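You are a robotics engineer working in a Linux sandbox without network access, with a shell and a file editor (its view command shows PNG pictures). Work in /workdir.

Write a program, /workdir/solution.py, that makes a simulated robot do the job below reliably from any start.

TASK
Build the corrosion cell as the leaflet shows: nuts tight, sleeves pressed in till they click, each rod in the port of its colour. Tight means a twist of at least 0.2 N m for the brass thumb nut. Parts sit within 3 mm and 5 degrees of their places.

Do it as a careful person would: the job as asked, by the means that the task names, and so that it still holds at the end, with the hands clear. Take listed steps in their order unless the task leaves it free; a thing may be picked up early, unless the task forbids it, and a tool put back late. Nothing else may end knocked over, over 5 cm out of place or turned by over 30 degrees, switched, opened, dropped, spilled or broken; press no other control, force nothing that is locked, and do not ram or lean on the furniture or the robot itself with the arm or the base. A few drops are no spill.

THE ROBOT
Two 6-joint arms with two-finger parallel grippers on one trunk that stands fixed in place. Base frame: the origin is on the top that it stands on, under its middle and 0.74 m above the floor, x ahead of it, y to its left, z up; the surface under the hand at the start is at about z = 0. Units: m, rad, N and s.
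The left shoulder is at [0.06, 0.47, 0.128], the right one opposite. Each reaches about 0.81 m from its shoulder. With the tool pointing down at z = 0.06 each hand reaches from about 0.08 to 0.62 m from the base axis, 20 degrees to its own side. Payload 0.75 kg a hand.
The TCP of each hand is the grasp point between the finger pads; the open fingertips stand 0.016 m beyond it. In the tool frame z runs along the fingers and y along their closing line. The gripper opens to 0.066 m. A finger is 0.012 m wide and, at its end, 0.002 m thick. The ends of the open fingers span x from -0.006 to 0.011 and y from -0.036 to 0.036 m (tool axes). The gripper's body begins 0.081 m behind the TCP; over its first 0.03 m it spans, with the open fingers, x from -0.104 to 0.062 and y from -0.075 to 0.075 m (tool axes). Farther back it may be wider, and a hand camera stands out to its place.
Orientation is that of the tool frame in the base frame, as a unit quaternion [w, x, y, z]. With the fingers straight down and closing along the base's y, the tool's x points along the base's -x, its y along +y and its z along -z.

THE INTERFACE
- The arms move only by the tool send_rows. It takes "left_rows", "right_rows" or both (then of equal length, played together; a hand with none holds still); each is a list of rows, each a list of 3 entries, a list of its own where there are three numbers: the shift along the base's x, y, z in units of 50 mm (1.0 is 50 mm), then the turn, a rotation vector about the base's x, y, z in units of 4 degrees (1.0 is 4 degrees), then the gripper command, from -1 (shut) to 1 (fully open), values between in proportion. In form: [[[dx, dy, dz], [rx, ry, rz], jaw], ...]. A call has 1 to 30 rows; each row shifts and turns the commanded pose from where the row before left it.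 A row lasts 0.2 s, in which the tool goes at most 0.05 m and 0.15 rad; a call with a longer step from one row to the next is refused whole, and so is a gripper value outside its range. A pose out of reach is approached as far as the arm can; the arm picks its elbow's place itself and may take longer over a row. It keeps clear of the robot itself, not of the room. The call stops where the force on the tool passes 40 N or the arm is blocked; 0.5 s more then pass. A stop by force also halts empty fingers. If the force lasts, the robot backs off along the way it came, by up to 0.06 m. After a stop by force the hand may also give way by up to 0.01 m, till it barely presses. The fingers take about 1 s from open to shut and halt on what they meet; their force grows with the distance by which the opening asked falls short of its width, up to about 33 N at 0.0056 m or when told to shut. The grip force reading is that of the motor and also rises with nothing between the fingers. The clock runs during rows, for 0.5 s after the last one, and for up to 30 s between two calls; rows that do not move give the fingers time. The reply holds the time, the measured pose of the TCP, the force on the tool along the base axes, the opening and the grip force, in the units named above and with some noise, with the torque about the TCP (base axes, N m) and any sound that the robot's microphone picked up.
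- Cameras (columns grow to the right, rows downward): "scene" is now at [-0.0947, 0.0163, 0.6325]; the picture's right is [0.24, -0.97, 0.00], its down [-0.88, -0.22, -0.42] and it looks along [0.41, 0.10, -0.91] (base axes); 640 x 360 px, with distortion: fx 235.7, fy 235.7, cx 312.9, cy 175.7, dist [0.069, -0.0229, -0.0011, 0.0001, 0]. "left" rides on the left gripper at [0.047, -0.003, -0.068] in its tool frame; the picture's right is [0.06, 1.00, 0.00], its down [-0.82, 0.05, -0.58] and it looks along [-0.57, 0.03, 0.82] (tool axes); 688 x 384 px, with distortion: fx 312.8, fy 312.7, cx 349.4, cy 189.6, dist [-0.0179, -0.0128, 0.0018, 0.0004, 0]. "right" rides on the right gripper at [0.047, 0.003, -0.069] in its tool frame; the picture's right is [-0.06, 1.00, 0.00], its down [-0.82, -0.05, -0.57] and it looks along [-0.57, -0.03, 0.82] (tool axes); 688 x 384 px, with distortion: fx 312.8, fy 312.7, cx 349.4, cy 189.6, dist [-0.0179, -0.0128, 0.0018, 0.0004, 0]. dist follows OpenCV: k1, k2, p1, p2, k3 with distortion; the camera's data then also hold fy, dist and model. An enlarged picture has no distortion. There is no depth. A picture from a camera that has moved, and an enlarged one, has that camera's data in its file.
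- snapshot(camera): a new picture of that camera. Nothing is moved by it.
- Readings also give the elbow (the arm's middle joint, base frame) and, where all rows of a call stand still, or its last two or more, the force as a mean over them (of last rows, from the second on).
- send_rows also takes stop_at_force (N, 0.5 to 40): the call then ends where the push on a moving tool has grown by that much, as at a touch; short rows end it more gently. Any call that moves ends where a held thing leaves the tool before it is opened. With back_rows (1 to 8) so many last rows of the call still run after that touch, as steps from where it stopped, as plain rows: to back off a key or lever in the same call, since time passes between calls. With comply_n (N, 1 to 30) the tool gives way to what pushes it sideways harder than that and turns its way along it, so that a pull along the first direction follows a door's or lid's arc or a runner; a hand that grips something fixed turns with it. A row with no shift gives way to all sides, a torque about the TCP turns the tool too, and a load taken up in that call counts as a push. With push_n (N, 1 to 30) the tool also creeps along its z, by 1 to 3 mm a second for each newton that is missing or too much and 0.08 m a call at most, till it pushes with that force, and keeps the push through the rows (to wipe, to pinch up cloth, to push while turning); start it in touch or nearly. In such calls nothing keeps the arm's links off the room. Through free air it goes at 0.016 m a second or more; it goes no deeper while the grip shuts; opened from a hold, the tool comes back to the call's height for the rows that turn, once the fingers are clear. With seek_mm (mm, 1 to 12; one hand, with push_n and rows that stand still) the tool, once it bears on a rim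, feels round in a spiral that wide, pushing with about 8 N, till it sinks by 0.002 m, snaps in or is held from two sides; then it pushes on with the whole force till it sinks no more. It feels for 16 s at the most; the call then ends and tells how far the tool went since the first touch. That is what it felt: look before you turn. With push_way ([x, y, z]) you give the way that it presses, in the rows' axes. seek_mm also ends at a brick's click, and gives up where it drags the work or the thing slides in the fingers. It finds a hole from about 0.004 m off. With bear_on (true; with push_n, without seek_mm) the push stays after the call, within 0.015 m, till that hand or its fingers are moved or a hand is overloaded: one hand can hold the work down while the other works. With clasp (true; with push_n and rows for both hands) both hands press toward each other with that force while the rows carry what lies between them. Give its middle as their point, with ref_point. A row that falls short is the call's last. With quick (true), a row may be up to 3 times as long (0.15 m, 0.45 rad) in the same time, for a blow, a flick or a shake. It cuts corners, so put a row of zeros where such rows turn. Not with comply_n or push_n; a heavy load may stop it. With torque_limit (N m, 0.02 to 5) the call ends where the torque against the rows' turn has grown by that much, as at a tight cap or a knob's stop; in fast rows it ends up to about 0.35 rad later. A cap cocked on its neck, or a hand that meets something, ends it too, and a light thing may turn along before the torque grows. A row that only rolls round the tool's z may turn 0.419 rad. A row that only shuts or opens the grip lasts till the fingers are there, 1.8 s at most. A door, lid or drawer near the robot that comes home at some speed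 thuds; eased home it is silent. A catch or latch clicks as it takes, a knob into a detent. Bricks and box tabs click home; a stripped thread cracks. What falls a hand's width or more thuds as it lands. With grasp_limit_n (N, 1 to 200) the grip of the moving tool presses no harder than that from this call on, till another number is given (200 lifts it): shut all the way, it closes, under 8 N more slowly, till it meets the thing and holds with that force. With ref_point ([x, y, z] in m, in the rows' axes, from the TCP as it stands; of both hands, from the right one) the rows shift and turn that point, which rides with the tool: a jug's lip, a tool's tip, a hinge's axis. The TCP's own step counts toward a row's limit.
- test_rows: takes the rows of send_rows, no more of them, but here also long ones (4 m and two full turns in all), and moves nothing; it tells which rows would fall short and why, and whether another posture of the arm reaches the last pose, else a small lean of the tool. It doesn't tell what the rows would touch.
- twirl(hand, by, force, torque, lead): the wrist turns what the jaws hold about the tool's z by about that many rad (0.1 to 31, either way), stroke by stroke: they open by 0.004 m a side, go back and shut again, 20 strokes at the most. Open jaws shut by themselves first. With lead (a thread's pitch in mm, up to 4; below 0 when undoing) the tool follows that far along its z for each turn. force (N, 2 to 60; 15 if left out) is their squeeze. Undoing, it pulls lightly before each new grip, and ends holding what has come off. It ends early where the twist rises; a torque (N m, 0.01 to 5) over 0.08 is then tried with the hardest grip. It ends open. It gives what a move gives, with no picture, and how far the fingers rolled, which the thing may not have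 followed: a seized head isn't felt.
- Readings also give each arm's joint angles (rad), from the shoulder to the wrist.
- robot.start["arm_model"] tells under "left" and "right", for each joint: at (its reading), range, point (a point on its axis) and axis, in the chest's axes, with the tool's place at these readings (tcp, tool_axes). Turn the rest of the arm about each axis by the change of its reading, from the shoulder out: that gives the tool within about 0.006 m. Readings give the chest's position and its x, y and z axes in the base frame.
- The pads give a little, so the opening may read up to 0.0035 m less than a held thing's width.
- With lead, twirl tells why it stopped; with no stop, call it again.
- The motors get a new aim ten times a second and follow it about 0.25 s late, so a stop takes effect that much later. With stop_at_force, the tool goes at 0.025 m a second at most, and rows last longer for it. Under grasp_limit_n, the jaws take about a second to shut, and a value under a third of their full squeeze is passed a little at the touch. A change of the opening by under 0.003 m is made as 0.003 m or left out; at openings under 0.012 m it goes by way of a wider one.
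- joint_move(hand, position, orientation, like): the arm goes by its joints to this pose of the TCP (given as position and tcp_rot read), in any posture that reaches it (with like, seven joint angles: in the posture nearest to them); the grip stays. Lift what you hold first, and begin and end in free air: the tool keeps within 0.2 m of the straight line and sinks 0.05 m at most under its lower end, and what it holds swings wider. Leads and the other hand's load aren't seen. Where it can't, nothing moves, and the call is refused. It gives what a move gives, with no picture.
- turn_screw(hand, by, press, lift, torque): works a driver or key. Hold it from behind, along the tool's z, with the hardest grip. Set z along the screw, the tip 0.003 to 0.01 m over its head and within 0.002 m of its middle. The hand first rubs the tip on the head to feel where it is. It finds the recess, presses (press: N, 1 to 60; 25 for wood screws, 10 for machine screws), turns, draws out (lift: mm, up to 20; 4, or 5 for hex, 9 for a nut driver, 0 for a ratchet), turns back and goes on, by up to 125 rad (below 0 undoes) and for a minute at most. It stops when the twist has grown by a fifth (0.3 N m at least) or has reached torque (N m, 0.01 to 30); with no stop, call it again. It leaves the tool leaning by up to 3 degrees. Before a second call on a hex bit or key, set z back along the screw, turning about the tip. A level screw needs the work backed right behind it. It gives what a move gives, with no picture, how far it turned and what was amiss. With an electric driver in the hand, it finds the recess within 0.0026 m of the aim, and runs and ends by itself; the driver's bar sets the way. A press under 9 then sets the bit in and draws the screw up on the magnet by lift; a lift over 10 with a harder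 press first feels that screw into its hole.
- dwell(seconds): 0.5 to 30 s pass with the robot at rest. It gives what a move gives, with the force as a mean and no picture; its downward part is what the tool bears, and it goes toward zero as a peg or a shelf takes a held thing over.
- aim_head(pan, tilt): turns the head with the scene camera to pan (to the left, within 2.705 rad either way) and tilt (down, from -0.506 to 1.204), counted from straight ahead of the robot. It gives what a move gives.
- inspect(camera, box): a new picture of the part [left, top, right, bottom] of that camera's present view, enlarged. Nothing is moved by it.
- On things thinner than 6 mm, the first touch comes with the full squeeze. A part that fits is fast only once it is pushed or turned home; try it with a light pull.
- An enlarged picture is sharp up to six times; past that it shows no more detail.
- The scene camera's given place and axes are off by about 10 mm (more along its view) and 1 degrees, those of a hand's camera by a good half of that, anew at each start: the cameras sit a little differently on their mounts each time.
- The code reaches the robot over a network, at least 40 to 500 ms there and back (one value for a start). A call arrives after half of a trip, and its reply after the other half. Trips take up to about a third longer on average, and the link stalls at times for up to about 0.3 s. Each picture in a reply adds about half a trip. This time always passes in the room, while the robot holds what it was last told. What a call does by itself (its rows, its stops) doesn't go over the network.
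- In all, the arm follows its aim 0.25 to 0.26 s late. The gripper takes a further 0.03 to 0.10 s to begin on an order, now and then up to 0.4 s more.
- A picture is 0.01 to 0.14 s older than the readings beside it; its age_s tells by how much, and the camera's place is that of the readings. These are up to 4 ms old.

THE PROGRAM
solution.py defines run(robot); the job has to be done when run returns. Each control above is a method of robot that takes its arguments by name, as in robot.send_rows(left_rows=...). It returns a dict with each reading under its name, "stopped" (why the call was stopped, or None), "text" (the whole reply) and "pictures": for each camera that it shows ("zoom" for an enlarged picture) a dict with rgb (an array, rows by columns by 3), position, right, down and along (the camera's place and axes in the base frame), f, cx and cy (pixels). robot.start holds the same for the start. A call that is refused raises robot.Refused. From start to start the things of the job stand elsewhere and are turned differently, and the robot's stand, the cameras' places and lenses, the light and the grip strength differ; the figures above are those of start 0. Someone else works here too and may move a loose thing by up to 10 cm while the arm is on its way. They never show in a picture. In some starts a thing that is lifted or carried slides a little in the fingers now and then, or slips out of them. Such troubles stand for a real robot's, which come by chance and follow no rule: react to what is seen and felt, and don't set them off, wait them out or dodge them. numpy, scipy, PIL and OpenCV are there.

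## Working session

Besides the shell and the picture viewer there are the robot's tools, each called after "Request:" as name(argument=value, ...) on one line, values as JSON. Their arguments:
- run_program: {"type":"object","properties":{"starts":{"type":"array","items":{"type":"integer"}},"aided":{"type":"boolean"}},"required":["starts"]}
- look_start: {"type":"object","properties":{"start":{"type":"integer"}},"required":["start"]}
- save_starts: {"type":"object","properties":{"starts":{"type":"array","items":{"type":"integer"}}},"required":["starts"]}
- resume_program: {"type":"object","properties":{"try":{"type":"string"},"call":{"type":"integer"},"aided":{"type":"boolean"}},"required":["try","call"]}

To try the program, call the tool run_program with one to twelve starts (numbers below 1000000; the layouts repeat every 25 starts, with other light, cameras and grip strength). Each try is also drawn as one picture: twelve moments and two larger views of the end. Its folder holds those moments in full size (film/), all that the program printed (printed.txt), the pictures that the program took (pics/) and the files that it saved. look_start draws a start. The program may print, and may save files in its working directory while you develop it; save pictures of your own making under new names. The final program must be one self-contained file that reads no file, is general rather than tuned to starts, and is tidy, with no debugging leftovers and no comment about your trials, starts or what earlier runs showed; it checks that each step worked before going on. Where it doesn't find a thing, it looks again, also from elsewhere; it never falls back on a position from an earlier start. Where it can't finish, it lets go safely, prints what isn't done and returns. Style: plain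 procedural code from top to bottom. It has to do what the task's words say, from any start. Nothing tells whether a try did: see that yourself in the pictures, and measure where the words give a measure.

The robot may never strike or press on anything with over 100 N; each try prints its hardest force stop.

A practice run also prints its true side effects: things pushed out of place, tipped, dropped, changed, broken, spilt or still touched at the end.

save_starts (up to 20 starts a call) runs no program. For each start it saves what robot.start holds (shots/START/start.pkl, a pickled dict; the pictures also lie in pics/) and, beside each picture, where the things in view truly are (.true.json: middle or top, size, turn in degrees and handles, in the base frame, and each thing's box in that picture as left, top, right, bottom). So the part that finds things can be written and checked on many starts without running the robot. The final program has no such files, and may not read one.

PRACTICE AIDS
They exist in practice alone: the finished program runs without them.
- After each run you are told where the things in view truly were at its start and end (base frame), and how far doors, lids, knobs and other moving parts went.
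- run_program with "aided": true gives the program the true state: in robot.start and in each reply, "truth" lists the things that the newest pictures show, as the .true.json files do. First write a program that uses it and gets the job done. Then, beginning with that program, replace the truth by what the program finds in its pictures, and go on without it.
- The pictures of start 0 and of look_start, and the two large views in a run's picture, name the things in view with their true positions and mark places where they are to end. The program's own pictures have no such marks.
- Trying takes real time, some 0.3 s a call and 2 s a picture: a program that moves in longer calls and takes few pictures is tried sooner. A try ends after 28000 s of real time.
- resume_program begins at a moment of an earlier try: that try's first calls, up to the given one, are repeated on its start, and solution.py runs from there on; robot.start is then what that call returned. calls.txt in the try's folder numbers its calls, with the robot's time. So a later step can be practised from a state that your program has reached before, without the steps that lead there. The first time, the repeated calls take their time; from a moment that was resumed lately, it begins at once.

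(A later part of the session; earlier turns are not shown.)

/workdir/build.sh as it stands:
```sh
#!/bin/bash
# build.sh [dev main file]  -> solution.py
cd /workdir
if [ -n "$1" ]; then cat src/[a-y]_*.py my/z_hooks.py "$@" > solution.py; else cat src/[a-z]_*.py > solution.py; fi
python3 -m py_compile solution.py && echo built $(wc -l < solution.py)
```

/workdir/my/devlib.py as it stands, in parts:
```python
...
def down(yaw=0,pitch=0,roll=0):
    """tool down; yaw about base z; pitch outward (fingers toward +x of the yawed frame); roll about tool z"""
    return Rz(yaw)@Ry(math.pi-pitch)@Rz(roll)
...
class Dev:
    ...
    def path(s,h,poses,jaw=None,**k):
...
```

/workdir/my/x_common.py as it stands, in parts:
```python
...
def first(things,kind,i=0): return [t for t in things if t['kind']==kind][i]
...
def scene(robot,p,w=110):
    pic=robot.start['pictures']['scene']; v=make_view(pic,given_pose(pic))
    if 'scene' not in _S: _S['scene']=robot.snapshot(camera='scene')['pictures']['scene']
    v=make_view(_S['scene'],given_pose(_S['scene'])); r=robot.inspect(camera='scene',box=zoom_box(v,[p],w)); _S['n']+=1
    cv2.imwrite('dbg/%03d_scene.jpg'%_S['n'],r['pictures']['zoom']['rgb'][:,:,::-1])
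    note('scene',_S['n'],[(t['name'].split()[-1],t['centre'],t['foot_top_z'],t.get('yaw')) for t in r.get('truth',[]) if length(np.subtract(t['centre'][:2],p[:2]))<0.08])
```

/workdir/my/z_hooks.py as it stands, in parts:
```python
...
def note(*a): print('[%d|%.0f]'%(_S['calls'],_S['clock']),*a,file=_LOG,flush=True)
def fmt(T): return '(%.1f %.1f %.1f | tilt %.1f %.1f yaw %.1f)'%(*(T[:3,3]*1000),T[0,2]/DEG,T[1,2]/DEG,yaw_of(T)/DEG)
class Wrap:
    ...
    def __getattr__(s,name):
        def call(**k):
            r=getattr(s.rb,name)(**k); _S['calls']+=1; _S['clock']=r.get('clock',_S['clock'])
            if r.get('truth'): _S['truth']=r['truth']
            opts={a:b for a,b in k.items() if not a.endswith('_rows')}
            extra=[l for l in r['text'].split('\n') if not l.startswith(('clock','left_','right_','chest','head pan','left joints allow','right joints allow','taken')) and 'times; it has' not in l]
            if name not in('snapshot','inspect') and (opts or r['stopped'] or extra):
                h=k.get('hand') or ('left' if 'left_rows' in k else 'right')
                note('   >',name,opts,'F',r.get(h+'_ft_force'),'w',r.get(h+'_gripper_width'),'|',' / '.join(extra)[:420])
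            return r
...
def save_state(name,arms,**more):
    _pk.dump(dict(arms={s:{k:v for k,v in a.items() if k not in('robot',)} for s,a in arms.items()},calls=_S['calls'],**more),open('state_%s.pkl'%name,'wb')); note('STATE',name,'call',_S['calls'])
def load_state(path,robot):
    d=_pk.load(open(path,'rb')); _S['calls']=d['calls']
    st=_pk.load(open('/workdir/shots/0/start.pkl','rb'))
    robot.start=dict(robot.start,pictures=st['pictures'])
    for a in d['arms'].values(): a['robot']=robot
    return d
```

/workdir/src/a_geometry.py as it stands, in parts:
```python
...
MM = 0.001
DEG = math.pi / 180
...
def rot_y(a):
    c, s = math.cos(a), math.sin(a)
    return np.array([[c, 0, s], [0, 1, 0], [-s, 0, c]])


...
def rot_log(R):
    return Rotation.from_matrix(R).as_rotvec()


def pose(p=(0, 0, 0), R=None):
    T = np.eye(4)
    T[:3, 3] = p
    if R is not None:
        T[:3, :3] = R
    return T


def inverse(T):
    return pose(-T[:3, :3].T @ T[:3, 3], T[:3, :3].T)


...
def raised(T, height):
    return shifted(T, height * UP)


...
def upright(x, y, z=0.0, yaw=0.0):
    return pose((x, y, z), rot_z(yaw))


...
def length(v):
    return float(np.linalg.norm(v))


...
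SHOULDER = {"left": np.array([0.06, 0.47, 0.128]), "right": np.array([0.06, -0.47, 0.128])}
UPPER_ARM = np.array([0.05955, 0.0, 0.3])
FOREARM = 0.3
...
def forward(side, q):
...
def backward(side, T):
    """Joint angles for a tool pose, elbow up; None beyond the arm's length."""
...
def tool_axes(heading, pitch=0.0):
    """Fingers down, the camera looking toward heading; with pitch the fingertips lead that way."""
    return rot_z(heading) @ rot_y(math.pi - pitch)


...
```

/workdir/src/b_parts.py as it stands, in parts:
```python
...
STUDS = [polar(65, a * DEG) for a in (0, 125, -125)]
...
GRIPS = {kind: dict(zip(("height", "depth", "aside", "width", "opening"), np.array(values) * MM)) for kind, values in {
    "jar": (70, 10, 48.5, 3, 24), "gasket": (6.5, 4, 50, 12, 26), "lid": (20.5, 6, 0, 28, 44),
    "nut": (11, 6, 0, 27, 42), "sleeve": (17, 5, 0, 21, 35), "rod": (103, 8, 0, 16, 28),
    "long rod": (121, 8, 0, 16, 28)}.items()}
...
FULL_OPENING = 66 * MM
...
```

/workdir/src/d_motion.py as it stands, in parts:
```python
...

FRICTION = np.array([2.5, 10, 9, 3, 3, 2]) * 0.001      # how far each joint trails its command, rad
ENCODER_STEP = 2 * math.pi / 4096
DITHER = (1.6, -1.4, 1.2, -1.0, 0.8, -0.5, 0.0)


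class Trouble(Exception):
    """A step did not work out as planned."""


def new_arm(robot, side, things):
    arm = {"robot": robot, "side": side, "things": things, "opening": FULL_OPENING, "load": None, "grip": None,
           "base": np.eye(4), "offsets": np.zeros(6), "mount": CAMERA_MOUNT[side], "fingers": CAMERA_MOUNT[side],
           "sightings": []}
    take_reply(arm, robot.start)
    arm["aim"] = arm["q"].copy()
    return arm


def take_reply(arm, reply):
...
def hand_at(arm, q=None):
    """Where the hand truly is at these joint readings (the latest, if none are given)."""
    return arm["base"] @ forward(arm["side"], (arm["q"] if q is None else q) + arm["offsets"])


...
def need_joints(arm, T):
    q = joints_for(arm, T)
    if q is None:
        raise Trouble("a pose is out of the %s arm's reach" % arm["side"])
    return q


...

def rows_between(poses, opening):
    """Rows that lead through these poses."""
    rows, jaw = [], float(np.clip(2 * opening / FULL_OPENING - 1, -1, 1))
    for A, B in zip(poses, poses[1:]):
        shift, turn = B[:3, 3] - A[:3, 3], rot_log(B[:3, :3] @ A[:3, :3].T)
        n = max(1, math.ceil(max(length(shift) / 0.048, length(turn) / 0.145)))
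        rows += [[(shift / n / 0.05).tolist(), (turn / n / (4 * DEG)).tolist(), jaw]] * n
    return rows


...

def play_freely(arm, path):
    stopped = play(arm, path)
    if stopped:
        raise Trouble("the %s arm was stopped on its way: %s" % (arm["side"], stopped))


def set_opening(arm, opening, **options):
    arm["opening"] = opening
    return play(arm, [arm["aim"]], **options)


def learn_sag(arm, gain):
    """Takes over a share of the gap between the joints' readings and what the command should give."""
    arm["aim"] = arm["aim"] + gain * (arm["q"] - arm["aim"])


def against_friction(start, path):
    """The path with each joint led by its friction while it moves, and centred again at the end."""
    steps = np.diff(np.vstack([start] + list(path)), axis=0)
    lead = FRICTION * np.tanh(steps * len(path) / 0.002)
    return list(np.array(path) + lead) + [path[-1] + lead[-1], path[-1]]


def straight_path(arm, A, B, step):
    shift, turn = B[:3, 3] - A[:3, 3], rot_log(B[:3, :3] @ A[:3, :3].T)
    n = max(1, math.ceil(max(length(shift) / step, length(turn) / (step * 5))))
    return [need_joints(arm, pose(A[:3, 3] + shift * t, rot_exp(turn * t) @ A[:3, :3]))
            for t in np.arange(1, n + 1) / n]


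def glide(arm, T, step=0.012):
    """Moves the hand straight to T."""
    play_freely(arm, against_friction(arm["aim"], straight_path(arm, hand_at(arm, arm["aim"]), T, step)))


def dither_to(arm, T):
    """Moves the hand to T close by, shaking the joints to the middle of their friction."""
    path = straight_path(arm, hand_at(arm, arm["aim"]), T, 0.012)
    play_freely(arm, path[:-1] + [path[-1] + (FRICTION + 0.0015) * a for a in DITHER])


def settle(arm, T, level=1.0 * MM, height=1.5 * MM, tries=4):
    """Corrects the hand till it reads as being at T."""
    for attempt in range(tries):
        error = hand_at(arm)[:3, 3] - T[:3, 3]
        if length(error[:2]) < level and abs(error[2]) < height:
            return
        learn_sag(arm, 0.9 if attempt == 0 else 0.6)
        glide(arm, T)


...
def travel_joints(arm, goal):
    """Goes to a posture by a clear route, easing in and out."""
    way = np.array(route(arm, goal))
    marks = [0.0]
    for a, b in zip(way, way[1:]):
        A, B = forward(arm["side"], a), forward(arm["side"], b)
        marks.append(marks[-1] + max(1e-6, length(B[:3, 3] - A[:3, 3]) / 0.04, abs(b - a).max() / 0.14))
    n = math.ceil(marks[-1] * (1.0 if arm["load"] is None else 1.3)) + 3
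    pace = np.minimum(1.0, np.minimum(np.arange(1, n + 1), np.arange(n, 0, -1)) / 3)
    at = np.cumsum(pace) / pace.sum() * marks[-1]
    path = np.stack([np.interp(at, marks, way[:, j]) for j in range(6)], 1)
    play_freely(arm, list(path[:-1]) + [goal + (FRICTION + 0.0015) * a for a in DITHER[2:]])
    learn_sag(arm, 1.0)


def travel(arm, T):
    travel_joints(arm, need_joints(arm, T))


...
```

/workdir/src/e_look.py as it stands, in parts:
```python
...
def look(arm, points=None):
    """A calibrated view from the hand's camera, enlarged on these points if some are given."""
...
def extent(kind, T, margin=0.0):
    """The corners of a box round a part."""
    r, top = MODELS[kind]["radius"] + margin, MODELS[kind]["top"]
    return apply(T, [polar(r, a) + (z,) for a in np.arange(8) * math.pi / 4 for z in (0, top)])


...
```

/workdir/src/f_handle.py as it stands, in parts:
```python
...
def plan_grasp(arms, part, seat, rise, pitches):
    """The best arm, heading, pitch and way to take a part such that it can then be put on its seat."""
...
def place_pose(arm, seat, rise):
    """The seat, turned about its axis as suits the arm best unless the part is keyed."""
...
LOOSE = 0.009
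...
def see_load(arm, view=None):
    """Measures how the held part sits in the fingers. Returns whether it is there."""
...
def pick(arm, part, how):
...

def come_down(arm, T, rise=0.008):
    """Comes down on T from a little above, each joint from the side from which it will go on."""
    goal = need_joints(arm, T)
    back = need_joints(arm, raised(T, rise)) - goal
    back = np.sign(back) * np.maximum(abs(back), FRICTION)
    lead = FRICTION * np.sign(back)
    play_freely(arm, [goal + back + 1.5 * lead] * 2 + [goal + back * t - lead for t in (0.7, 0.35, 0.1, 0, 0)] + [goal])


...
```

View /workdir/start0/pics/000_scene.png

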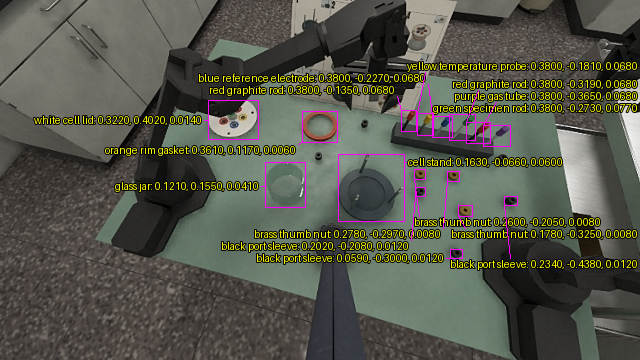

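```bash
cd /workdir && cat > my/x11.py <<'EOF'
def run(robot):
    robot=Wrap(robot); out=[]; s='right'; a=new_arm(robot,s,[])
    cmd=[None]
    def jm(q):
        T=forward(s,q); x,y,z,w=Rotation.from_matrix(T[:3,:3]).as_quat()
        take_reply(a,robot.joint_move(hand=s,position=T[:3,3].tolist(),orientation=[w,x,y,z])); cmd[0]=q.copy(); note('jm',(a['q']-q)*1e3)
    def go(goal,n=None):
        m=n or max(3,int(abs(goal-cmd[0]).max()/0.13)+1)
        R=rows_between([forward(s,cmd[0]+(goal-cmd[0])*t) for t in np.linspace(0,1,m+1)],0.066); cmd[0]=goal.copy()
        for i in range(0,len(R),30): r=robot.send_rows(right_rows=R[i:i+30]); assert not r['stopped'],r['stopped']
        take_reply(a,r)
    def post(r,z,p,h): return backward(s,pose(SHOULDER[s]*(1,1,0)+(r,0,z),tool_axes(h,p*DEG)))
    def both(g):
        Q=[]
        for sg in (1,-1):
            go(g+sg*np.array([1,1,-1,1,1,1])*0.05); go(g,8); Q.append(a['q'].copy()); out.append((s,sg,g.copy(),a['q'].copy()))
        note('sag',((Q[0]+Q[1])/2-g)*1e3,'fr',(Q[0]-Q[1])/2*1e3)
    jm(post(.3,.33,0,0)); both(cmd[0].copy())
    for h in (2.5,-2.5,0): both(post(.3,.33,0,h))
    for r,z,p,h in [(.2,.2,0,0),(.36,.2,0,-1.5),(.5,.2,0,2.5),(.5,.2,0,-1),(.56,.22,20,0),(.62,.2,35,0),(.45,.2,25,1.3),(.35,.2,-15,0),(.35,.25,40,0)]:
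        both(post(r,z,p,h))
    jm(post(.4,.25,0,0)); both(cmd[0].copy())
    note(robot.test_rows(right_rows=[[[0,0,0],[0,0,0],1]])['text'])
    note(robot.test_rows(right_rows=[[[10,0,0],[0,0,0],1]])['text'])
    _pk.dump(out,open('sag.pkl','wb'))
EOF
./build.sh my/x11.py
```

```text
built 1079
```

Request:
run_program(starts=[13], aided=true)

```text
start 13: the program ran to its end; ended at 154 s after 62 calls; force stops 0; side effects: none; picture: runs/019_start13/film.png
truly, at the start (base frame, m): cell stand middle [0.33, 0.0, 0.06], turned -90.0 degrees; glass jar middle [0.15, 0.142, 0.041], turned -61.0 degrees; orange rim gasket middle [0.391, 0.158, 0.006], turned -80.0 degrees; white cell lid middle [0.369, 0.351, 0.014], turned -45.0 degrees; green specimen rod middle [0.413, -0.28, 0.077], turned -82.0 degrees; purple gas tube middle [0.426, -0.371, 0.068], turned -82.0 degrees; red graphite rod middle [0.393, -0.143, 0.068], turned -82.0 degrees; red graphite rod middle [0.419, -0.325, 0.068], turned -82.0 degrees; blue reference electrode middle [0.406, -0.234, 0.068], turned -82.0 degrees; yellow temperature probe middle [0.4, -0.189, 0.068], turned -82.0 degrees; brass thumb nut middle [0.453, 0.028, 0.008], turned -74.0 degrees; brass thumb nut middle [0.568, -0.234, 0.008], turned -37.0 degrees; brass thumb nut middle [0.305, -0.174, 0.008], turned 173.0 degrees; black port sleeve middle [0.155, -0.004, 0.012], turned 126.0 degrees; black port sleeve middle [0.276, -0.385, 0.012], turned 156.0 degrees; black port sleeve middle [0.276, -0.29, 0.012], turned 116.0 degrees
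truly, at the end (base frame, m): cell stand middle [0.33, 0.0, 0.06], turned -90.0 degrees; glass jar middle [0.15, 0.142, 0.041], turned -61.0 degrees; orange rim gasket middle [0.391, 0.158, 0.006], turned -80.0 degrees; white cell lid middle [0.369, 0.351, 0.014], turned -45.0 degrees; green specimen rod middle [0.413, -0.28, 0.077], turned -82.0 degrees; purple gas tube middle [0.426, -0.371, 0.068], turned -82.0 degrees; red graphite rod middle [0.393, -0.143, 0.068], turned -82.0 degrees; red graphite rod middle [0.419, -0.325, 0.068], turned -82.0 degrees; blue reference electrode middle [0.406, -0.234, 0.068], turned -82.0 degrees; yellow temperature probe middle [0.4, -0.189, 0.068], turned -82.0 degrees; brass thumb nut middle [0.453, 0.028, 0.008], turned -74.0 degrees; brass thumb nut middle [0.568, -0.234, 0.008], turned -37.0 degrees; brass thumb nut middle [0.305, -0.174, 0.008], turned 173.0 degrees; black port sleeve middle [0.155, -0.004, 0.012], turned 126.0 degrees; black port sleeve middle [0.276, -0.385, 0.012], turned 156.0 degrees; black port sleeve middle [0.276, -0.29, 0.012], turned 116.0 degrees
```

```bash
cd /workdir && cut -c1-330 runs/019_start13/log.txt
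```

```text
[1|1]    > joint_move {'hand': 'right', 'position': [0.36, -0.47, 0.33000000000000007], 'orientation': [np.float64(6.294929654971325e-17), np.float64(0.0), np.float64(1.0), np.float64(0.0)]} F [7.7, 0.4, 3.3] w 0.066 | 
[1|1] jm [ 4.6  18.28  3.1   0.   -6.04  3.07]
[5|9] sag [ 1.53 12.15  4.63  0.    3.93  0.77] fr [ 1.53  7.67 -4.6   3.07  2.3  -2.3 ]
[9|21] sag [-2.3   8.31  5.4  -1.53  0.87 -5.76] fr [ 2.3  11.5  -6.9   6.14  8.44  2.3 ]
[14|38] sag [-4.6  15.98 -6.88 -3.83 10.84 -3.45] fr [  6.14  13.04 -11.5    3.83   6.14   3.83]
[18|49] sag [-6.9  14.45 -6.88  0.77 10.84 -5.37] fr [ 5.37  9.97 -6.9   2.3   6.14  3.83]
[22|58] sag [-8.44  3.41 -1.25  2.3  12.41 -9.2 ] fr [  0.77   6.9  -10.74   5.37   6.14  -1.53]
[26|68] sag [-5.37 12.56 -0.    0.77  9.69 -7.44] fr [  3.83  15.34 -12.27   3.83   8.44   0.  ]
[31|83] sag [-5.37 22.74 -6.18  1.53 11.05 -5.76] fr [ 3.83 11.5  -3.83  3.07  1.53  0.77]
[35|96] sag [-6.14 18.14  3.79  2.3   8.75 -6.75] fr [  1.53  19.17 -13.81   5.37   6.9   -2.3 ]
[39|105] sag [ -6.9   19.53   5.64   5.37   6.36 -11.5 ] fr [ 2.3  16.11 -7.67  3.83  5.37  0.77]
[43|114] sag [ -8.44  21.74   9.5    7.67   5.91 -13.81] fr [ 0.77 15.34 -3.83  6.14  0.77 -1.53]
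[47|123] sag [-8.34 18.8  -0.04 -1.35 11.17 -6.23] fr [ 3.07 14.57 -9.97  4.6   3.07  2.3 ]
[51|134] sag [-7.67 11.91  5.66 -0.77  5.19 -9.97] fr [ 3.07 10.74 -4.6   2.3   2.3  -0.77]
[55|143] sag [-14.57   5.45   4.74  16.11   8.39 -24.54] fr [ 3.83  8.44 -9.97  0.77  6.14  6.14]
[56|145]    > joint_move {'hand': 'right', 'position': [0.4600000000000001, -0.47, 0.25000000000000006], 'orientation': [np.float64(9.647757081560515e-17), np.float64(0.0), np.float64(1.0), np.float64(0.0)]} F [-9.3, -0.9, -4.5] w 0.066 | 
[56|145] jm [-3.07  3.71 13.96  0.   -2.33 -1.53]
[60|153] sag [-0.77 17.52  7.82  0.77  0.74 -0.77] fr [ 2.3  13.81 -7.67  3.83  6.14  2.3 ]
[61|153]    > test_rows {} F None w None | every row is in reach
[61|153] every row is in reach
[62|153]    > test_rows {} F None w None | right hand would fall short: row 1 (row 1: the arm is stretched; short by 0.385 m and 0.0 rad; no clear posture reaches the last pose from here)
[62|153] right hand would fall short: row 1 (row 1: the arm is stretched; short by 0.385 m and 0.0 rad; no clear posture reaches the last pose from here)
```

```bash
cd /workdir && python3 - <<'EOF'
s=open('my/x11.py').read()
i=s.index("    jm(post(.3,.33")
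s=s[:i]+'''    def rows(R):
        for i in range(0,len(R),30): take_reply(a,robot.send_rows(right_rows=R[i:i+30]))
    g=post(.3,.33,0,0); jm(g); both(g); both(g); both(g)
    note('small out, big back')
    for k in range(3): rows([[[0,0.004,0],[0,0,0],1]]*25+[[[0,-0.1,0],[0,0,0],1]])
    both(g); jm(g)
    note('pure rolls')
    for k in range(2): rows([[[0,0,0],[0,0,2],1]]*18); note((a['q']-g)*1e3); rows([[[0,0,0],[0,0,-2],1]]*30); note((a['q']-g)*1e3); rows([[[0,0,0],[0,0,2],1]]*12); both(g)
    jm(g); note('fast rolls')
    for k in range(2): rows([[[0,0,0],[0,0,5.9],1]]*6); note((a['q']-g)*1e3); rows([[[0,0,0],[0,0,-5.9],1]]*12); note((a['q']-g)*1e3); rows([[[0,0,0],[0,0,5.9],1]]*6); both(g)
    jm(g); note('big shifts')
    for k in range(2): rows([[[0.9,0,0],[0,0,0],1]]*4); rows([[[0,0.9,0],[0,0,0],1]]*4); rows([[[-0.9,0,0],[0,0,0],1]]*4); rows([[[0,-0.9,0],[0,0,0],1]]*4); both(g)
'''
open('my/x11.py','w').write(s)
EOF
./build.sh my/x11.py
```

```text
built 1083
```

Request:
run_program(starts=[13])

```text
start 13: the program ran to its end; ended at 165 s after 67 calls; force stops 0; side effects: none; picture: runs/020_start13/film.png
truly, at the start (base frame, m): cell stand middle [0.33, 0.0, 0.06], turned -90.0 degrees; glass jar middle [0.15, 0.142, 0.041], turned -61.0 degrees; orange rim gasket middle [0.391, 0.158, 0.006], turned -80.0 degrees; white cell lid middle [0.369, 0.351, 0.014], turned -45.0 degrees; green specimen rod middle [0.413, -0.28, 0.077], turned -82.0 degrees; purple gas tube middle [0.426, -0.371, 0.068], turned -82.0 degrees; red graphite rod middle [0.393, -0.143, 0.068], turned -82.0 degrees; red graphite rod middle [0.419, -0.325, 0.068], turned -82.0 degrees; blue reference electrode middle [0.406, -0.234, 0.068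], turned -82.0 degrees; yellow temperature probe middle [0.4, -0.189, 0.068], turned -82.0 degrees; brass thumb nut middle [0.453, 0.028, 0.008], turned -74.0 degrees; brass thumb nut middle [0.568, -0.234, 0.008], turned -37.0 degrees; brass thumb nut middle [0.305, -0.174, 0.008], turned 173.0 degrees; black port sleeve middle [0.155, -0.004, 0.012], turned 126.0 degrees; black port sleeve middle [0.276, -0.385, 0.012], turned 156.0 degrees; black port sleeve middle [0.276, -0.29, 0.012], turned 116.0 degrees
truly, at the end (base frame, m): cell stand middle [0.33, 0.0, 0.06], turned -90.0 degrees; glass jar middle [0.15, 0.142, 0.041], turned -61.0 degrees; orange rim gasket middle [0.391, 0.158, 0.006], turned -80.0 degrees; white cell lid middle [0.369, 0.351, 0.014], turned -45.0 degrees; green specimen rod middle [0.413, -0.28, 0.077], turned -82.0 degrees; purple gas tube middle [0.426, -0.371, 0.068], turned -82.0 degrees; red graphite rod middle [0.393, -0.143, 0.068], turned -82.0 degrees; red graphite rod middle [0.419, -0.325, 0.068], turned -82.0 degrees; blue reference electrode middle [0.406, -0.234, 0.068], turned -82.0 degrees; yellow temperature probe middle [0.4, -0.189, 0.068], turned -82.0 degrees; brass thumb nut middle [0.453, 0.028, 0.008], turned -74.0 degrees; brass thumb nut middle [0.568, -0.234, 0.008], turned -37.0 degrees; brass thumb nut middle [0.305, -0.174, 0.008], turned 173.0 degrees; black port sleeve middle [0.155, -0.004, 0.012], turned 126.0 degrees; black port sleeve middle [0.276, -0.385, 0.012], turned 156.0 degrees; black port sleeve middle [0.276, -0.29, 0.012], turned 116.0 degrees
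```

```bash
cd /workdir && grep -v '> joint_move' runs/020_start13/log.txt | cut -c1-200
```

```text
[1|1] jm [ 4.6  18.28  3.1   0.   -6.04  3.07]
[5|9] sag [ 1.53 12.15  4.63  0.    3.93  0.77] fr [ 1.53  7.67 -4.6   3.07  2.3  -2.3 ]
[9|18] sag [-0.77 13.68  6.93  0.    3.93 -0.77] fr [ 2.3  10.74 -8.44  4.6   6.9   2.3 ]
[13|26] sag [-2.3  11.38  4.63  1.53  2.4  -3.07] fr [ 0.77  8.44 -4.6   1.53  2.3   0.  ]
[13|26] small out, big back
[20|53] sag [-4.6  15.21 -1.51  0.77  6.24 -4.6 ] fr [ 3.07  9.2  -6.14  0.77  3.07  3.07]
[21|54] jm [-4.6   6.01  3.1   0.    3.17 -4.6 ]
[21|54] pure rolls
[22|58] [   -1.53     6.01     4.63     0.       1.63 -2512.66]
[23|65] [   0.      6.01    6.16    0.      1.63 1668.97]
[28|77] sag [-2.3  12.91  6.16 -0.77  4.7  -1.53] fr [ 6.9  11.5  -6.14  0.77  4.6   6.14]
[29|81] [   -1.53     6.01     7.7      0.       1.63 -2512.66]
[30|88] [  -1.53    6.01    6.16    3.07    0.1  1670.51]
[35|100] sag [ 0.   12.91  3.86  0.    2.4  -1.53] fr [  3.07  11.5  -11.5    1.53   8.44   1.53]
[36|101] jm [-3.07  4.48  9.23  0.    0.1  -1.53]
[36|101] fast rolls
[37|103] [    0.       6.01     7.7      0.       1.63 -2466.64]
[38|107] [  -1.53    6.01    6.16    1.53    3.17 2460.51]
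[43|117] sag [-3.07 11.38  9.23  0.77 -0.67 -3.07] fr [ 6.14  8.44 -6.14  0.77  5.37  4.6 ]
[44|119] [   -3.07     6.01    12.3      0.      -2.97 -2471.24]
[45|123] [  -1.53   10.61    6.16    0.      0.1  2458.97]
[50|133] sag [ 0.    9.08  8.46  0.    1.63 -0.77] fr [ 1.53 10.74 -3.83  3.07  4.6   0.77]
[51|134] jm [-1.53  1.41 12.3  -3.07 -2.97 -1.53]
[51|134] big shifts
[52|136]    > send_rows {} F [-11.7, 0.6, -7.0] w 0.066 | right hand out of reach, approached as far as the arm can: row 4 (row 4: joint 5 at its end (1 is at the shoulder); short by 0.023 m and 0.0 r
[53|138]    > send_rows {} F [-7.3, -0.7, -5.1] w 0.066 | right hand out of reach, approached as far as the arm can: row 2 (row 2: joint 5 at its end (1 is at the shoulder); short by 0.045 m and 0.0 r
[59|150] sag [-461.73   27.49   -4.57    5.37   -9.87 -462.5 ] fr [ 0.   10.74 -9.2   2.3   3.83 -0.77]
[60|151]    > send_rows {} F [-11.3, 3.1, -7.6] w 0.066 | right hand out of reach, approached as far as the arm can: row 4 (row 4: joint 5 at its end (1 is at the shoulder); short by 0.019 m and 0.0 r
[67|165] sag [-487.04  -29.27   52.18    5.37  -15.24 -488.57] fr [ 5.37  9.2  -6.14  2.3   4.6   3.83]
```

```bash
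cd /workdir
python3 - <<'EOF'
s=open('src/d_motion.py').read()
a=s.index('FRICTION = np.array'); b=s.index('class Trouble')
s=s[:a]+'''ENCODER_STEP = 2 * math.pi / 4096
DITHER = (1.6, -1.4, 1.2, -1.0, 0.8, -0.5, 0.0)
SHOULDER_JOINT, ROLL_JOINT = np.eye(6)[1], np.eye(6)[5]


'''+s[b:]
s=s.replace('''           "sightings": []}
    take_reply(arm, robot.start)
    arm["aim"] = arm["q"].copy()
    return arm
''','''           "sightings": [], "bias": np.zeros(6)}
    take_reply(arm, robot.start)
    lose_command(arm)
    return arm
''')
a=s.index('def rows_between'); b=s.index('def play_freely')
s=s[:a]+'''def leverage(q):
    """The lever, in m, with which the arm's weight bears on its shoulder."""
    return (rot_y(q[1]) @ UPPER_ARM)[0] + 0.62 * FOREARM * math.sin(q[1] + q[2])


def friction(q):
    """How far each joint trails its command, in rad."""
    return np.array([2.5, 3.3 + 35 * abs(leverage(q)), 8, 3.3, 4.5, 2]) * 0.001


def command_for(arm, q):
    """The pose to command so that the sagging joints come to rest at q."""
    return forward(arm["side"], q - arm["bias"] - np.array([0, 68 * leverage(q) - 2, 6, 0, 2.5, 0]) * 0.001)


def lose_command(arm):
    """After a stop the commanded pose is only known roughly, from where the arm stands."""
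    arm["aim"], arm["command"], arm["sure"] = arm["q"].copy(), command_for(arm, arm["q"]), False


def regain_command(arm):
    """Sets the commanded pose outright, in free air."""
    side, arm["bias"] = arm["side"], np.zeros(6)
    T = command_for(arm, arm["aim"])
    x, y, z, w = Rotation.from_matrix(T[:3, :3]).as_quat().tolist()
    try:
        reply = arm["robot"].joint_move(hand=side, position=T[:3, 3].tolist(), orientation=[w, x, y, z],
                                        like=list(arm["reply"][side + "_joint angles"]))
        arm["sure"] = not take_reply(arm, reply)["stopped"]
    except arm["robot"].Refused:
        pass
    arm["command"] = T


def rows_between(poses, opening):
    """Rows that lead through these poses."""
    rows, jaw = [], float(np.clip(2 * opening / FULL_OPENING - 1, -1, 1))
    for A, B in zip(poses, poses[1:]):
        shift, turn = B[:3, 3] - A[:3, 3], rot_log(B[:3, :3] @ A[:3, :3].T)
        rolls = length(shift) < 1e-9 and length(np.cross(turn, A[:3, 2])) < 1e-9
        n = max(1, math.ceil(max(length(shift) / 0.048, length(turn) / (0.41 if rolls else 0.145))))
        rows += [[np.round(shift / n / 0.05, 7).tolist(), np.round(turn / n / (4 * DEG), 7).tolist(), jaw]] * n
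    return rows


def play(arm, path, **options):
    """Runs the joints through a path, a row for each step. Returns why it stopped, or None."""
    commands = [arm["command"]] + [command_for(arm, q) for q in path]
    rows, arm["sounds"] = rows_between(commands, arm["opening"]), ""
    for i in range(0, len(rows), 30):
        reply = take_reply(arm, arm["robot"].send_rows(**{arm["side"] + "_rows": rows[i:i + 30]}, **options))
        arm["sounds"] += reply["text"]
        if reply["stopped"] or "push_n" in options or "out of reach" in reply["text"]:
            lose_command(arm)
            return reply["stopped"]
    arm["aim"], arm["command"] = np.array(path[-1]), commands[-1]
    return None


'''+s[b:]
s=s.replace('''    arm["aim"] = arm["aim"] + gain * (arm["q"] - arm["aim"])
''','''    gap = gain * (arm["q"] - arm["aim"])
    arm["aim"], arm["bias"] = arm["aim"] + gap, arm["bias"] + gap
''')
s=s.replace("lead = FRICTION * np.tanh","lead = friction(path[-1]) * np.tanh")
a=s.index('def dither_to'); b=s.index('def settle')
s=s[:a]+s[b:]
s=s.replace('''    play_freely(arm, list(path[:-1]) + [goal + (FRICTION + 0.0015) * a for a in DITHER[2:]])
    learn_sag(arm, 1.0)
''','''    shake = [goal + (friction(goal) + 0.0015) * a for a in DITHER[2:]]
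    if arm["sure"]:
        play_freely(arm, list(path[:-1]) + shake)
    else:
        play_freely(arm, path)
        regain_command(arm)
        play_freely(arm, shake)
    learn_sag(arm, 0.8)
''')
open('src/d_motion.py','w').write(s)
s=open('src/f_handle.py').read()
s=s.replace("np.maximum(abs(back), FRICTION)","np.maximum(abs(back), friction(goal))").replace("lead = FRICTION * np.sign(back)","lead = friction(goal) * np.sign(back)")
open('src/f_handle.py','w').write(s)
s=open('my/z_hooks.py').read()
s=s.replace("    for a in d['arms'].values(): a['robot']=robot\n","""    for a in d['arms'].values():
        a['robot']=robot
        if 'bias' not in a: a['bias']=np.zeros(6); a['command']=command_for(a,a['aim']); a['sure']=False
""")
s=s.replace("opts={a:b for a,b in k.items() if not a.endswith('_rows')}","opts={a:b for a,b in k.items() if not a.endswith('_rows') and a not in('position','orientation','like')}")
open('my/z_hooks.py','w').write(s)
EOF
grep -n FRICTION src/*.py; grep -h -i "sound\|click\|thud" runs/*/log.txt | head -5; tail -30 runs/017_start13/printed.txt | cut -c1-250; ls runs/017_start13
```

```text
calls.txt
dbg
film
film.png
log.txt
pics
printed.txt
solution.py
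state_nuttight.pkl
```

```bash
cd /workdir && python3 - <<'EOF'
s=open('src/f_handle.py').read()
a=s.index('def come_down'); 
s=s[:a]+'''def reach_of(arm, point):
    return length((point - SHOULDER[arm["side"]])[:2])


def dipped(arm, q, depth):
    """The posture q lowered at the shoulder alone, which moves things at its own height straight down."""
    return q + SHOULDER_JOINT * depth / reach_of(arm, (hand_at(arm, q) @ arm["grip"])[:3, 3])


def come_down(arm, goal):
    """Shakes the joints to the middle of their friction just above a posture, and lowers the shoulder onto it."""
    band, above = friction(goal) + 0.0015, dipped(arm, goal, -0.004)
    play_freely(arm, [above + band * (a, -abs(a) - 0.5, a, a, a, a) for a in DITHER[2:]]
                + [goal + SHOULDER_JOINT * band] * 2 + [goal])


def miss_at(arm, entry):
    """By how much the held part's foot would miss the entry if lowered at the shoulder, and its height over it."""
    height = (hand_at(arm) @ arm["grip"])[2, 3] - entry[2, 3]
    return (hand_at(arm, dipped(arm, arm["q"], height)) @ arm["grip"] - entry)[:2, 3], height


def line_up(arm, entry, height):
    """Brings the held part to rest a little above the entry, such that the shoulder can lower it in."""
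    for attempt in range(8):
        come_down(arm, dipped(arm, need_joints(arm, entry @ inverse(arm["grip"])), -height))
        view = look(arm, extent(arm["load"]["kind"], entry, 0.012))
        if attempt == 0:
            see_load(arm, view)
        miss, above = miss_at(arm, entry)
        note('line_up',miss*1e3,'%.1f'%(above*1e3),(arm['q']-arm['aim'])*1e3)
        if length(miss) < (0.45 + 0.08 * attempt) * MM and above > 0.5 * MM:
            return
        learn_sag(arm, 0.8 if attempt == 0 else 0.4)


def dip(arm, depth, step=0.003):
    """Lowers the held part at the shoulder alone."""
    start, lead = arm["aim"].copy(), SHOULDER_JOINT * friction(arm["aim"])
    start[1] = arm["q"][1]
    n = math.ceil(depth / step)
    return play(arm, [dipped(arm, start, depth * t) + lead for t in np.arange(n + 1) / n])


def sink(arm, T, step=0.005, **options):
    """Lowers the hand straight to T. Returns how far above it the hand stays."""
    play(arm, against_friction(arm["aim"], straight_path(arm, hand_at(arm, arm["aim"]), T, step)), **options)
    note('sink',(hand_at(arm)[:3,3]-T[:3,3])*1e3,arm['force'],arm['width'])
    return hand_at(arm)[2, 3] - T[2, 3]


def let_go(arm, rise=0.05):
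    kind = arm["load"]["kind"]
    glide(arm, hand_at(arm))
    set_opening(arm, GRIPS[kind]["width"] + LOOSE)
    arm["load"] = None
    glide(arm, raised(hand_at(arm), rise), 0.01)


'''
open('src/f_handle.py','w').write(s)
EOF
cat > my/x12.py <<'EOF'
exec(open('/workdir/my/x_common.py').read())
def run(robot):
    robot=Wrap(robot); d=load_state('/workdir/runs/014_start13/state_lid.pkl',robot); arms=d['arms']; L,R=arms['left'],arms['right']; things=L['things']
    stand=first(things,'stand'); lid=first(things,'lid'); nut=first(things,'nut',2)
    S=lid['pose']@upright(STUDS[2][0]*MM,STUDS[2][1]*MM,0.010); rise=0.045
    c,arm,how=plan_grasp([R],nut,S,rise,[0]); note('plan',c,np.array(how)*57.3)
    pick(R,nut,how); S=place_pose(R,S,rise); travel(R,raised(S,rise)@inverse(R['grip'])); see_load(R)
    entry=raised(S,0.016); S0=upright(*S[:3,3])
    def st(w=''): note('at',w,fmt(inverse(S0)@hand_at(R)@R['grip']),'lag',(R['q']-R['aim'])*1e3,R['force'],R['reply']['right_ft_torque'],R['width'])
    line_up(R,entry,0.005); st()
    dip(R,miss_at(R,entry)[1]+0.012); st(); see_load(R); st()
    save_state('nuton',arms,S=S)
    loose=0.036; z=(hand_at(R)@R['grip'])[2,3]
    for k in range(10):
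        T=hand_at(R)
        if k==0: glide(R,T)
        set_opening(R,loose); st('open')
        q=R['aim'].copy(); q[5]=-2.36
        if k: q=dipped(R,q,0.001)
        play(R,[q]); st('back')
        set_opening(R,0,grasp_limit_n=14); st('shut')
        q=R['aim'].copy(); q[5]=2.36
        why=play(R,[q],torque_limit=0.1); st('turned')
        if why: break
    save_state('nutdown',arms,S=S); scene(robot,S[:3,3]+(0,0,0.02),70)
EOF
./build.sh my/x12.py
```

```text
built 1138
```

Request:
resume_program(try="runs/014_start13", call=150, aided=true)

```text
start 13: the program ran to its end; ended at 374 s after 36 calls; force stops 0; side effects: tc nut2 is still touched; picture: runs/021_start13/film.png
truly, at the start (base frame, m): cell stand middle [0.33, 0.0, 0.06], turned -90.0 degrees; glass jar middle [0.15, 0.142, 0.041], turned -61.0 degrees; orange rim gasket middle [0.391, 0.158, 0.006], turned -80.0 degrees; white cell lid middle [0.369, 0.351, 0.014], turned -45.0 degrees; green specimen rod middle [0.413, -0.28, 0.077], turned -82.0 degrees; purple gas tube middle [0.426, -0.371, 0.068], turned -82.0 degrees; red graphite rod middle [0.393, -0.143, 0.068], turned -82.0 degrees; red graphite rod middle [0.419, -0.325, 0.068], turned -82.0 degrees; blue reference electrode middle [0.406, -0.234, 0.068], turned -82.0 degrees; yellow temperature probe middle [0.4, -0.189, 0.068], turned -82.0 degrees; brass thumb nut middle [0.453, 0.028, 0.008], turned -74.0 degrees; brass thumb nut middle [0.568, -0.234, 0.008], turned -37.0 degrees; brass thumb nut middle [0.305, -0.174, 0.008], turned 173.0 degrees; black port sleeve middle [0.155, -0.004, 0.012], turned 126.0 degrees; black port sleeve middle [0.276, -0.385, 0.012], turned 156.0 degrees;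 black port sleeve middle [0.276, -0.29, 0.012], turned 116.0 degrees
truly, at the end (base frame, m): cell stand middle [0.33, 0.0, 0.06], turned -90.0 degrees; glass jar middle [0.33, -0.001, 0.05], turned -10.0 degrees; white cell lid middle [0.331, 0.0, 0.108], turned -90.0 degrees; green specimen rod middle [0.413, -0.28, 0.077], turned -82.0 degrees; purple gas tube middle [0.426, -0.371, 0.068], turned -82.0 degrees; red graphite rod middle [0.393, -0.143, 0.068], turned -82.0 degrees; red graphite rod middle [0.419, -0.325, 0.068], turned -82.0 degrees; blue reference electrode middle [0.406, -0.234, 0.068], turned -82.0 degrees; yellow temperature probe middle [0.4, -0.189, 0.068], turned -82.0 degrees; brass thumb nut middle [0.293, -0.053, 0.119], turned 25.0 degrees; black port sleeve middle [0.155, -0.004, 0.012], turned 126.0 degrees; black port sleeve middle [0.276, -0.385, 0.012], turned 156.0 degrees; black port sleeve middle [0.276, -0.29, 0.012], turned 116.0 degrees; black port sleeve middle [0.31, -0.116, 0.012], turned -157.0 degrees; black port sleeve middle [0.107, -0.32, 0.012], turned 12.0 degrees; black port sleeve middle [0.105, -0.054, 0.012], turned -115.0 degrees
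```

```bash
cd /workdir && cut -c1-260 runs/021_start13/log.txt
```

```text
[150|0] plan 2.241464705369961 [150.01   0.    57.3 ]
[152|316]    > joint_move {'hand': 'right'} F [-0.9, -1.3, 3.4] w 0.042 | 
[154|318] measure nut 1 (307.4 -178.5 -0.4 | tilt -0.0 0.0 yaw -97.0) 0.82 was (305.0 -174.0 0.0 | tilt 0.0 0.0 yaw -97.0)
[156|323] at grasp (-0.5 -0.6 1.6 | tilt -0.1 0.1 yaw -0.0)
[159|326] measure nut 2 (307.9 -179.0 -0.5 | tilt -0.1 0.0 yaw -97.0) 0.73 was (307.4 -178.5 -0.4 | tilt 0.0 0.0 yaw -97.0)
[159|326] settled (1.1 1.1 0.6 | tilt -0.1 0.2 yaw -0.0)
[160|329] closed 0.0264 30.6 (0.2 1.5 0.7 | tilt 0.0 0.2 yaw -0.1)
[162|331] load nut 3 0.75 [-0.85  1.26 -0.19 -0.01  0.88  0.  ] (305.4 -182.2 39.0 | tilt -0.5 0.7 yaw -96.9)
[165|340] load nut 4 0.80 [ 0.04 -0.01 -0.04  0.13  0.05 -0.  ] (296.9 -56.0 147.6 | tilt 0.6 0.5 yaw 129.3)
[167|344] load nut 5 0.80 [ 0.12  0.   -0.15 -0.    0.25  0.  ] (299.5 -54.9 127.6 | tilt -0.1 -0.8 yaw 128.6)
[167|344] line_up [1.65 1.78] 7.1 [ -2.15   4.4  -13.45   1.68   4.09   4.57]
[169|347] line_up [-1.68  1.01] 4.7 [ 3.3  -2.86  5.6   1.77 -6.66  2.46]
[171|350] line_up [-1.22 -1.76] 7.6 [-0.35 -9.77  6.56  1.65  2.11 -3.05]
[173|354] line_up [-0.5  0.3] 6.2 [-0.27 -2.17 -0.57  3.3   0.61 -3.27]
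[173|354] at  (-0.5 0.3 22.2 | tilt -0.2 -0.7 yaw 129.2) lag [-0.27 -2.17 -0.57  3.3   0.61 -3.27] [ 0.2  0.9 -0.7] [-0.19, -0.01, -0.01] 0.0264
[174|357] at  (-0.6 -0.3 7.8 | tilt 0.6 1.0 yaw 129.2) lag [  0.76 -22.61  -2.32  -0.07   4.5   -3.35] [-2.3 -5.   9.2] [-0.28, 0.19, -0.02] 0.0264
[175|357] load nut 6 0.56 [-0.79  0.01  0.15 -0.01  5.    0.  ] (297.3 -57.1 112.3 | tilt 5.5 2.4 yaw 129.2)
[175|357] at  (-0.6 -0.3 7.8 | tilt 5.5 2.4 yaw 129.2) lag [ -0.49 -21.75  -4.15   1.85   5.59  -3.87] [-2.3 -5.   9.2] [-0.28, 0.19, -0.02] 0.0264
[175|357] STATE nuton call 175
[177|361] at open (-0.4 0.2 8.4 | tilt 5.4 2.1 yaw 129.1) lag [-0.28 -2.39  1.83  1.15 -4.16  0.52] [2.27 4.55 1.38] [-0.18, 0.21, -0.02] 0.0363
[178|363]    > send_rows {} F [1.3, 2.5, -0.4] w 0.0363 | right hand out of reach, approached as far as the arm can: row 6 (row 6: joint 6 at its end (1 is at the shoulder); short by 0.002 m and 0.07 rad)
[178|363] at back (-0.2 0.7 8.4 | tilt -2.3 -5.8 yaw -0.3) lag [0. 0. 0. 0. 0. 0.] [ 1.3  2.5 -0.4] [-0.2, 0.03, -0.02] 0.0363
[179|365]    > send_rows {'grasp_limit_n': 14} F [4.2, 9.0, 1.0] w 0.0267 | 
[179|365] at shut (-1.4 0.7 6.6 | tilt -2.2 -5.7 yaw -0.6) lag [ 1.53  0.    6.14  1.53 -4.6   6.14] [3.92 7.65 0.94] [-0.17, 0.18, 0.01] 0.0267
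[180|366]    > send_rows {'torque_limit': 0.1} F [0.1, 2.6, -0.4] w 0.0264 | 
[180|366] at turned (-2.6 0.4 6.6 | tilt 1.9 -5.7 yaw 38.0) lag [ 3.07  0.    6.14  1.53 -1.53 28.41] [ 0.1  2.6 -0.4] [0.08, -0.03, -0.17] 0.0264
[181|368] at open (-1.3 -0.3 6.6 | tilt 2.0 -5.6 yaw 38.8) lag [ 0.    0.    6.14  1.53 -1.53 11.53] [-0.33  1.22 -1.66] [0.01, 0.09, -0.03] 0.0363
[182|370]    > send_rows {} F [-1.3, -1.8, -1.7] w 0.0363 | right hand out of reach, approached as far as the arm can: row 6 (row 6: joint 6 at its end (1 is at the shoulder); short by 0.002 m and 0.157 rad)
[182|370] at back (1.6 -0.1 8.2 | tilt -2.2 -6.0 yaw -0.7) lag [0. 0. 0. 0. 0. 0.] [-1.3 -1.8 -1.7] [0.07, -0.15, 0.06] 0.0363
[183|371]    > send_rows {'grasp_limit_n': 14} F [2.2, 5.1, 0.4] w 0.0267 | 
[183|371] at shut (-0.9 1.4 8.2 | tilt -2.1 -6.1 yaw -0.9) lag [4.6  0.   0.   3.07 0.   6.14] [ 0.38  2.17 -0.46] [-0.26, 0.14, 0.02] 0.0267
[184|373]    > send_rows {'torque_limit': 0.1} F [1.3, 1.7, 1.2] w 0.0264 | stopped in row 2 (right hand): the torque grew by the amount asked; the commanded pose is now the measured one
[184|373] at turned (-1.3 1.6 8.2 | tilt -1.4 -6.3 yaw 6.6) lag [0. 0. 0. 0. 0. 0.] [1.3 1.7 1.2] [-0.15, 0.13, 0.02] 0.0264
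[184|373] STATE nutdown call 184
[186|373] scene 7 [('stand', [0.33, 0.0, 0.06], [0.0, 0.12], -90.0), ('jar', [0.33, -0.001, 0.05], [0.009, 0.091], -10.0), ('lid', [0.331, 0.0, 0.108], [0.094, 0.122], -90.0), ('nut', [0.293, -0.053, 0.119], [0.111, 0.126], 25.0), ('sleeve', [0.31, -0.116, 0.0
```

```bash
cd /workdir && python3 - <<'EOF'
s=open('src/d_motion.py').read()
s=s.replace('''    """After a stop the commanded pose is only known roughly, from where the arm stands."""
    arm["aim"], arm["command"], arm["sure"] = arm["q"].copy(), command_for(arm, arm["q"]), False
''','''    """After a stop the robot commands about the pose that it stood in."""
    arm["aim"], arm["command"], arm["sure"] = arm["q"].copy(), forward(arm["side"], arm["q"]), False
''')
s=s.replace('''def learn_sag''','''def roll(arm, to, step=0.4, **options):
    """Turns the last joint alone."""
    start = arm["aim"][5]
    angles = np.linspace(start, to, 1 + math.ceil(abs(to - start) / step + 1e-6))
    return play(arm, [np.r_[arm["aim"][:5], a] for a in angles], **options)


def learn_sag''')
open('src/d_motion.py','w').write(s)
EOF
cat > my/x13.py <<'EOF'
exec(open('/workdir/my/x_common.py').read())
def run(robot):
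    robot=Wrap(robot); d=load_state('/workdir/runs/021_start13/state_nuton.pkl',robot); arms=d['arms']; L,R=arms['left'],arms['right']; things=L['things']
    S=d['S']; S0=upright(*S[:3,3]); R['grip']=inverse(hand_at(R))@raised(S,0.0075)
    def st(w=''): note('at',w,fmt(inverse(S0)@hand_at(R)@R['grip']),'lag',(R['q']-R['aim'])*1e3,R['force'],R['reply']['right_ft_torque'],R['width'])
    loose=0.036
    for k in range(10):
        if k==0: glide(R,hand_at(R))
        else: R['aim']=dipped(R,R['aim'],0.001)
        set_opening(R,loose); st('open')
        roll(R,-2.36); st('back')
        set_opening(R,0,grasp_limit_n=14); st('shut')
        why=roll(R,2.36,torque_limit=0.2); st('turned')
        if why: break
    save_state('nutdown',arms,S=S); scene(robot,S[:3,3]+(0,0,0.02),70)
EOF
./build.sh my/x13.py
```

```text
built 1135
```

Request:
resume_program(try="runs/021_start13", call=175, aided=true)

```text
start 13: the program ran to its end; ended at 466 s after 43 calls; force stops 0; side effects: tc nut2 is still touched; picture: runs/022_start13/film.png
truly, at the start (base frame, m): cell stand middle [0.33, 0.0, 0.06], turned -90.0 degrees; glass jar middle [0.15, 0.142, 0.041], turned -61.0 degrees; orange rim gasket middle [0.391, 0.158, 0.006], turned -80.0 degrees; white cell lid middle [0.369, 0.351, 0.014], turned -45.0 degrees; green specimen rod middle [0.413, -0.28, 0.077], turned -82.0 degrees; purple gas tube middle [0.426, -0.371, 0.068], turned -82.0 degrees; red graphite rod middle [0.393, -0.143, 0.068], turned -82.0 degrees; red graphite rod middle [0.419, -0.325, 0.068], turned -82.0 degrees; blue reference electrode middle [0.406, -0.234, 0.068], turned -82.0 degrees; yellow temperature probe middle [0.4, -0.189, 0.068], turned -82.0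 degrees; brass thumb nut middle [0.453, 0.028, 0.008], turned -74.0 degrees; brass thumb nut middle [0.568, -0.234, 0.008], turned -37.0 degrees; brass thumb nut middle [0.305, -0.174, 0.008], turned 173.0 degrees; black port sleeve middle [0.155, -0.004, 0.012], turned 126.0 degrees; black port sleeve middle [0.276, -0.385, 0.012], turned 156.0 degrees; black port sleeve middle [0.276, -0.29, 0.012], turned 116.0 degrees
truly, at the end (base frame, m): cell stand middle [0.33, 0.004, 0.06], turned -92.0 degrees; glass jar middle [0.33, 0.003, 0.05], turned -12.0 degrees; white cell lid middle [0.33, 0.003, 0.11], turned -92.0 degrees; green specimen rod middle [0.413, -0.28, 0.077], turned -82.0 degrees; purple gas tube middle [0.426, -0.371, 0.068], turned -82.0 degrees; red graphite rod middle [0.393, -0.143, 0.068], turned -82.0 degrees; red graphite rod middle [0.419, -0.325, 0.068], turned -82.0 degrees; blue reference electrode middle [0.406, -0.234, 0.068], turned -82.0 degrees; yellow temperature probe middle [0.4, -0.189, 0.068], turned -82.0 degrees; brass thumb nut middle [0.291, -0.048, 0.111], turned -38.0 degrees; black port sleeve middle [0.155, -0.004, 0.012], turned 126.0 degrees; black port sleeve middle [0.276, -0.385, 0.012], turned 156.0 degrees; black port sleeve middle [0.276, -0.29, 0.012], turned 116.0 degrees; black port sleeve middle [0.31, -0.116, 0.012], turned -157.0 degrees; black port sleeve middle [0.107, -0.32, 0.012], turned 12.0 degrees; black port sleeve middle [0.105, -0.054, 0.012], turned -115.0 degrees
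```

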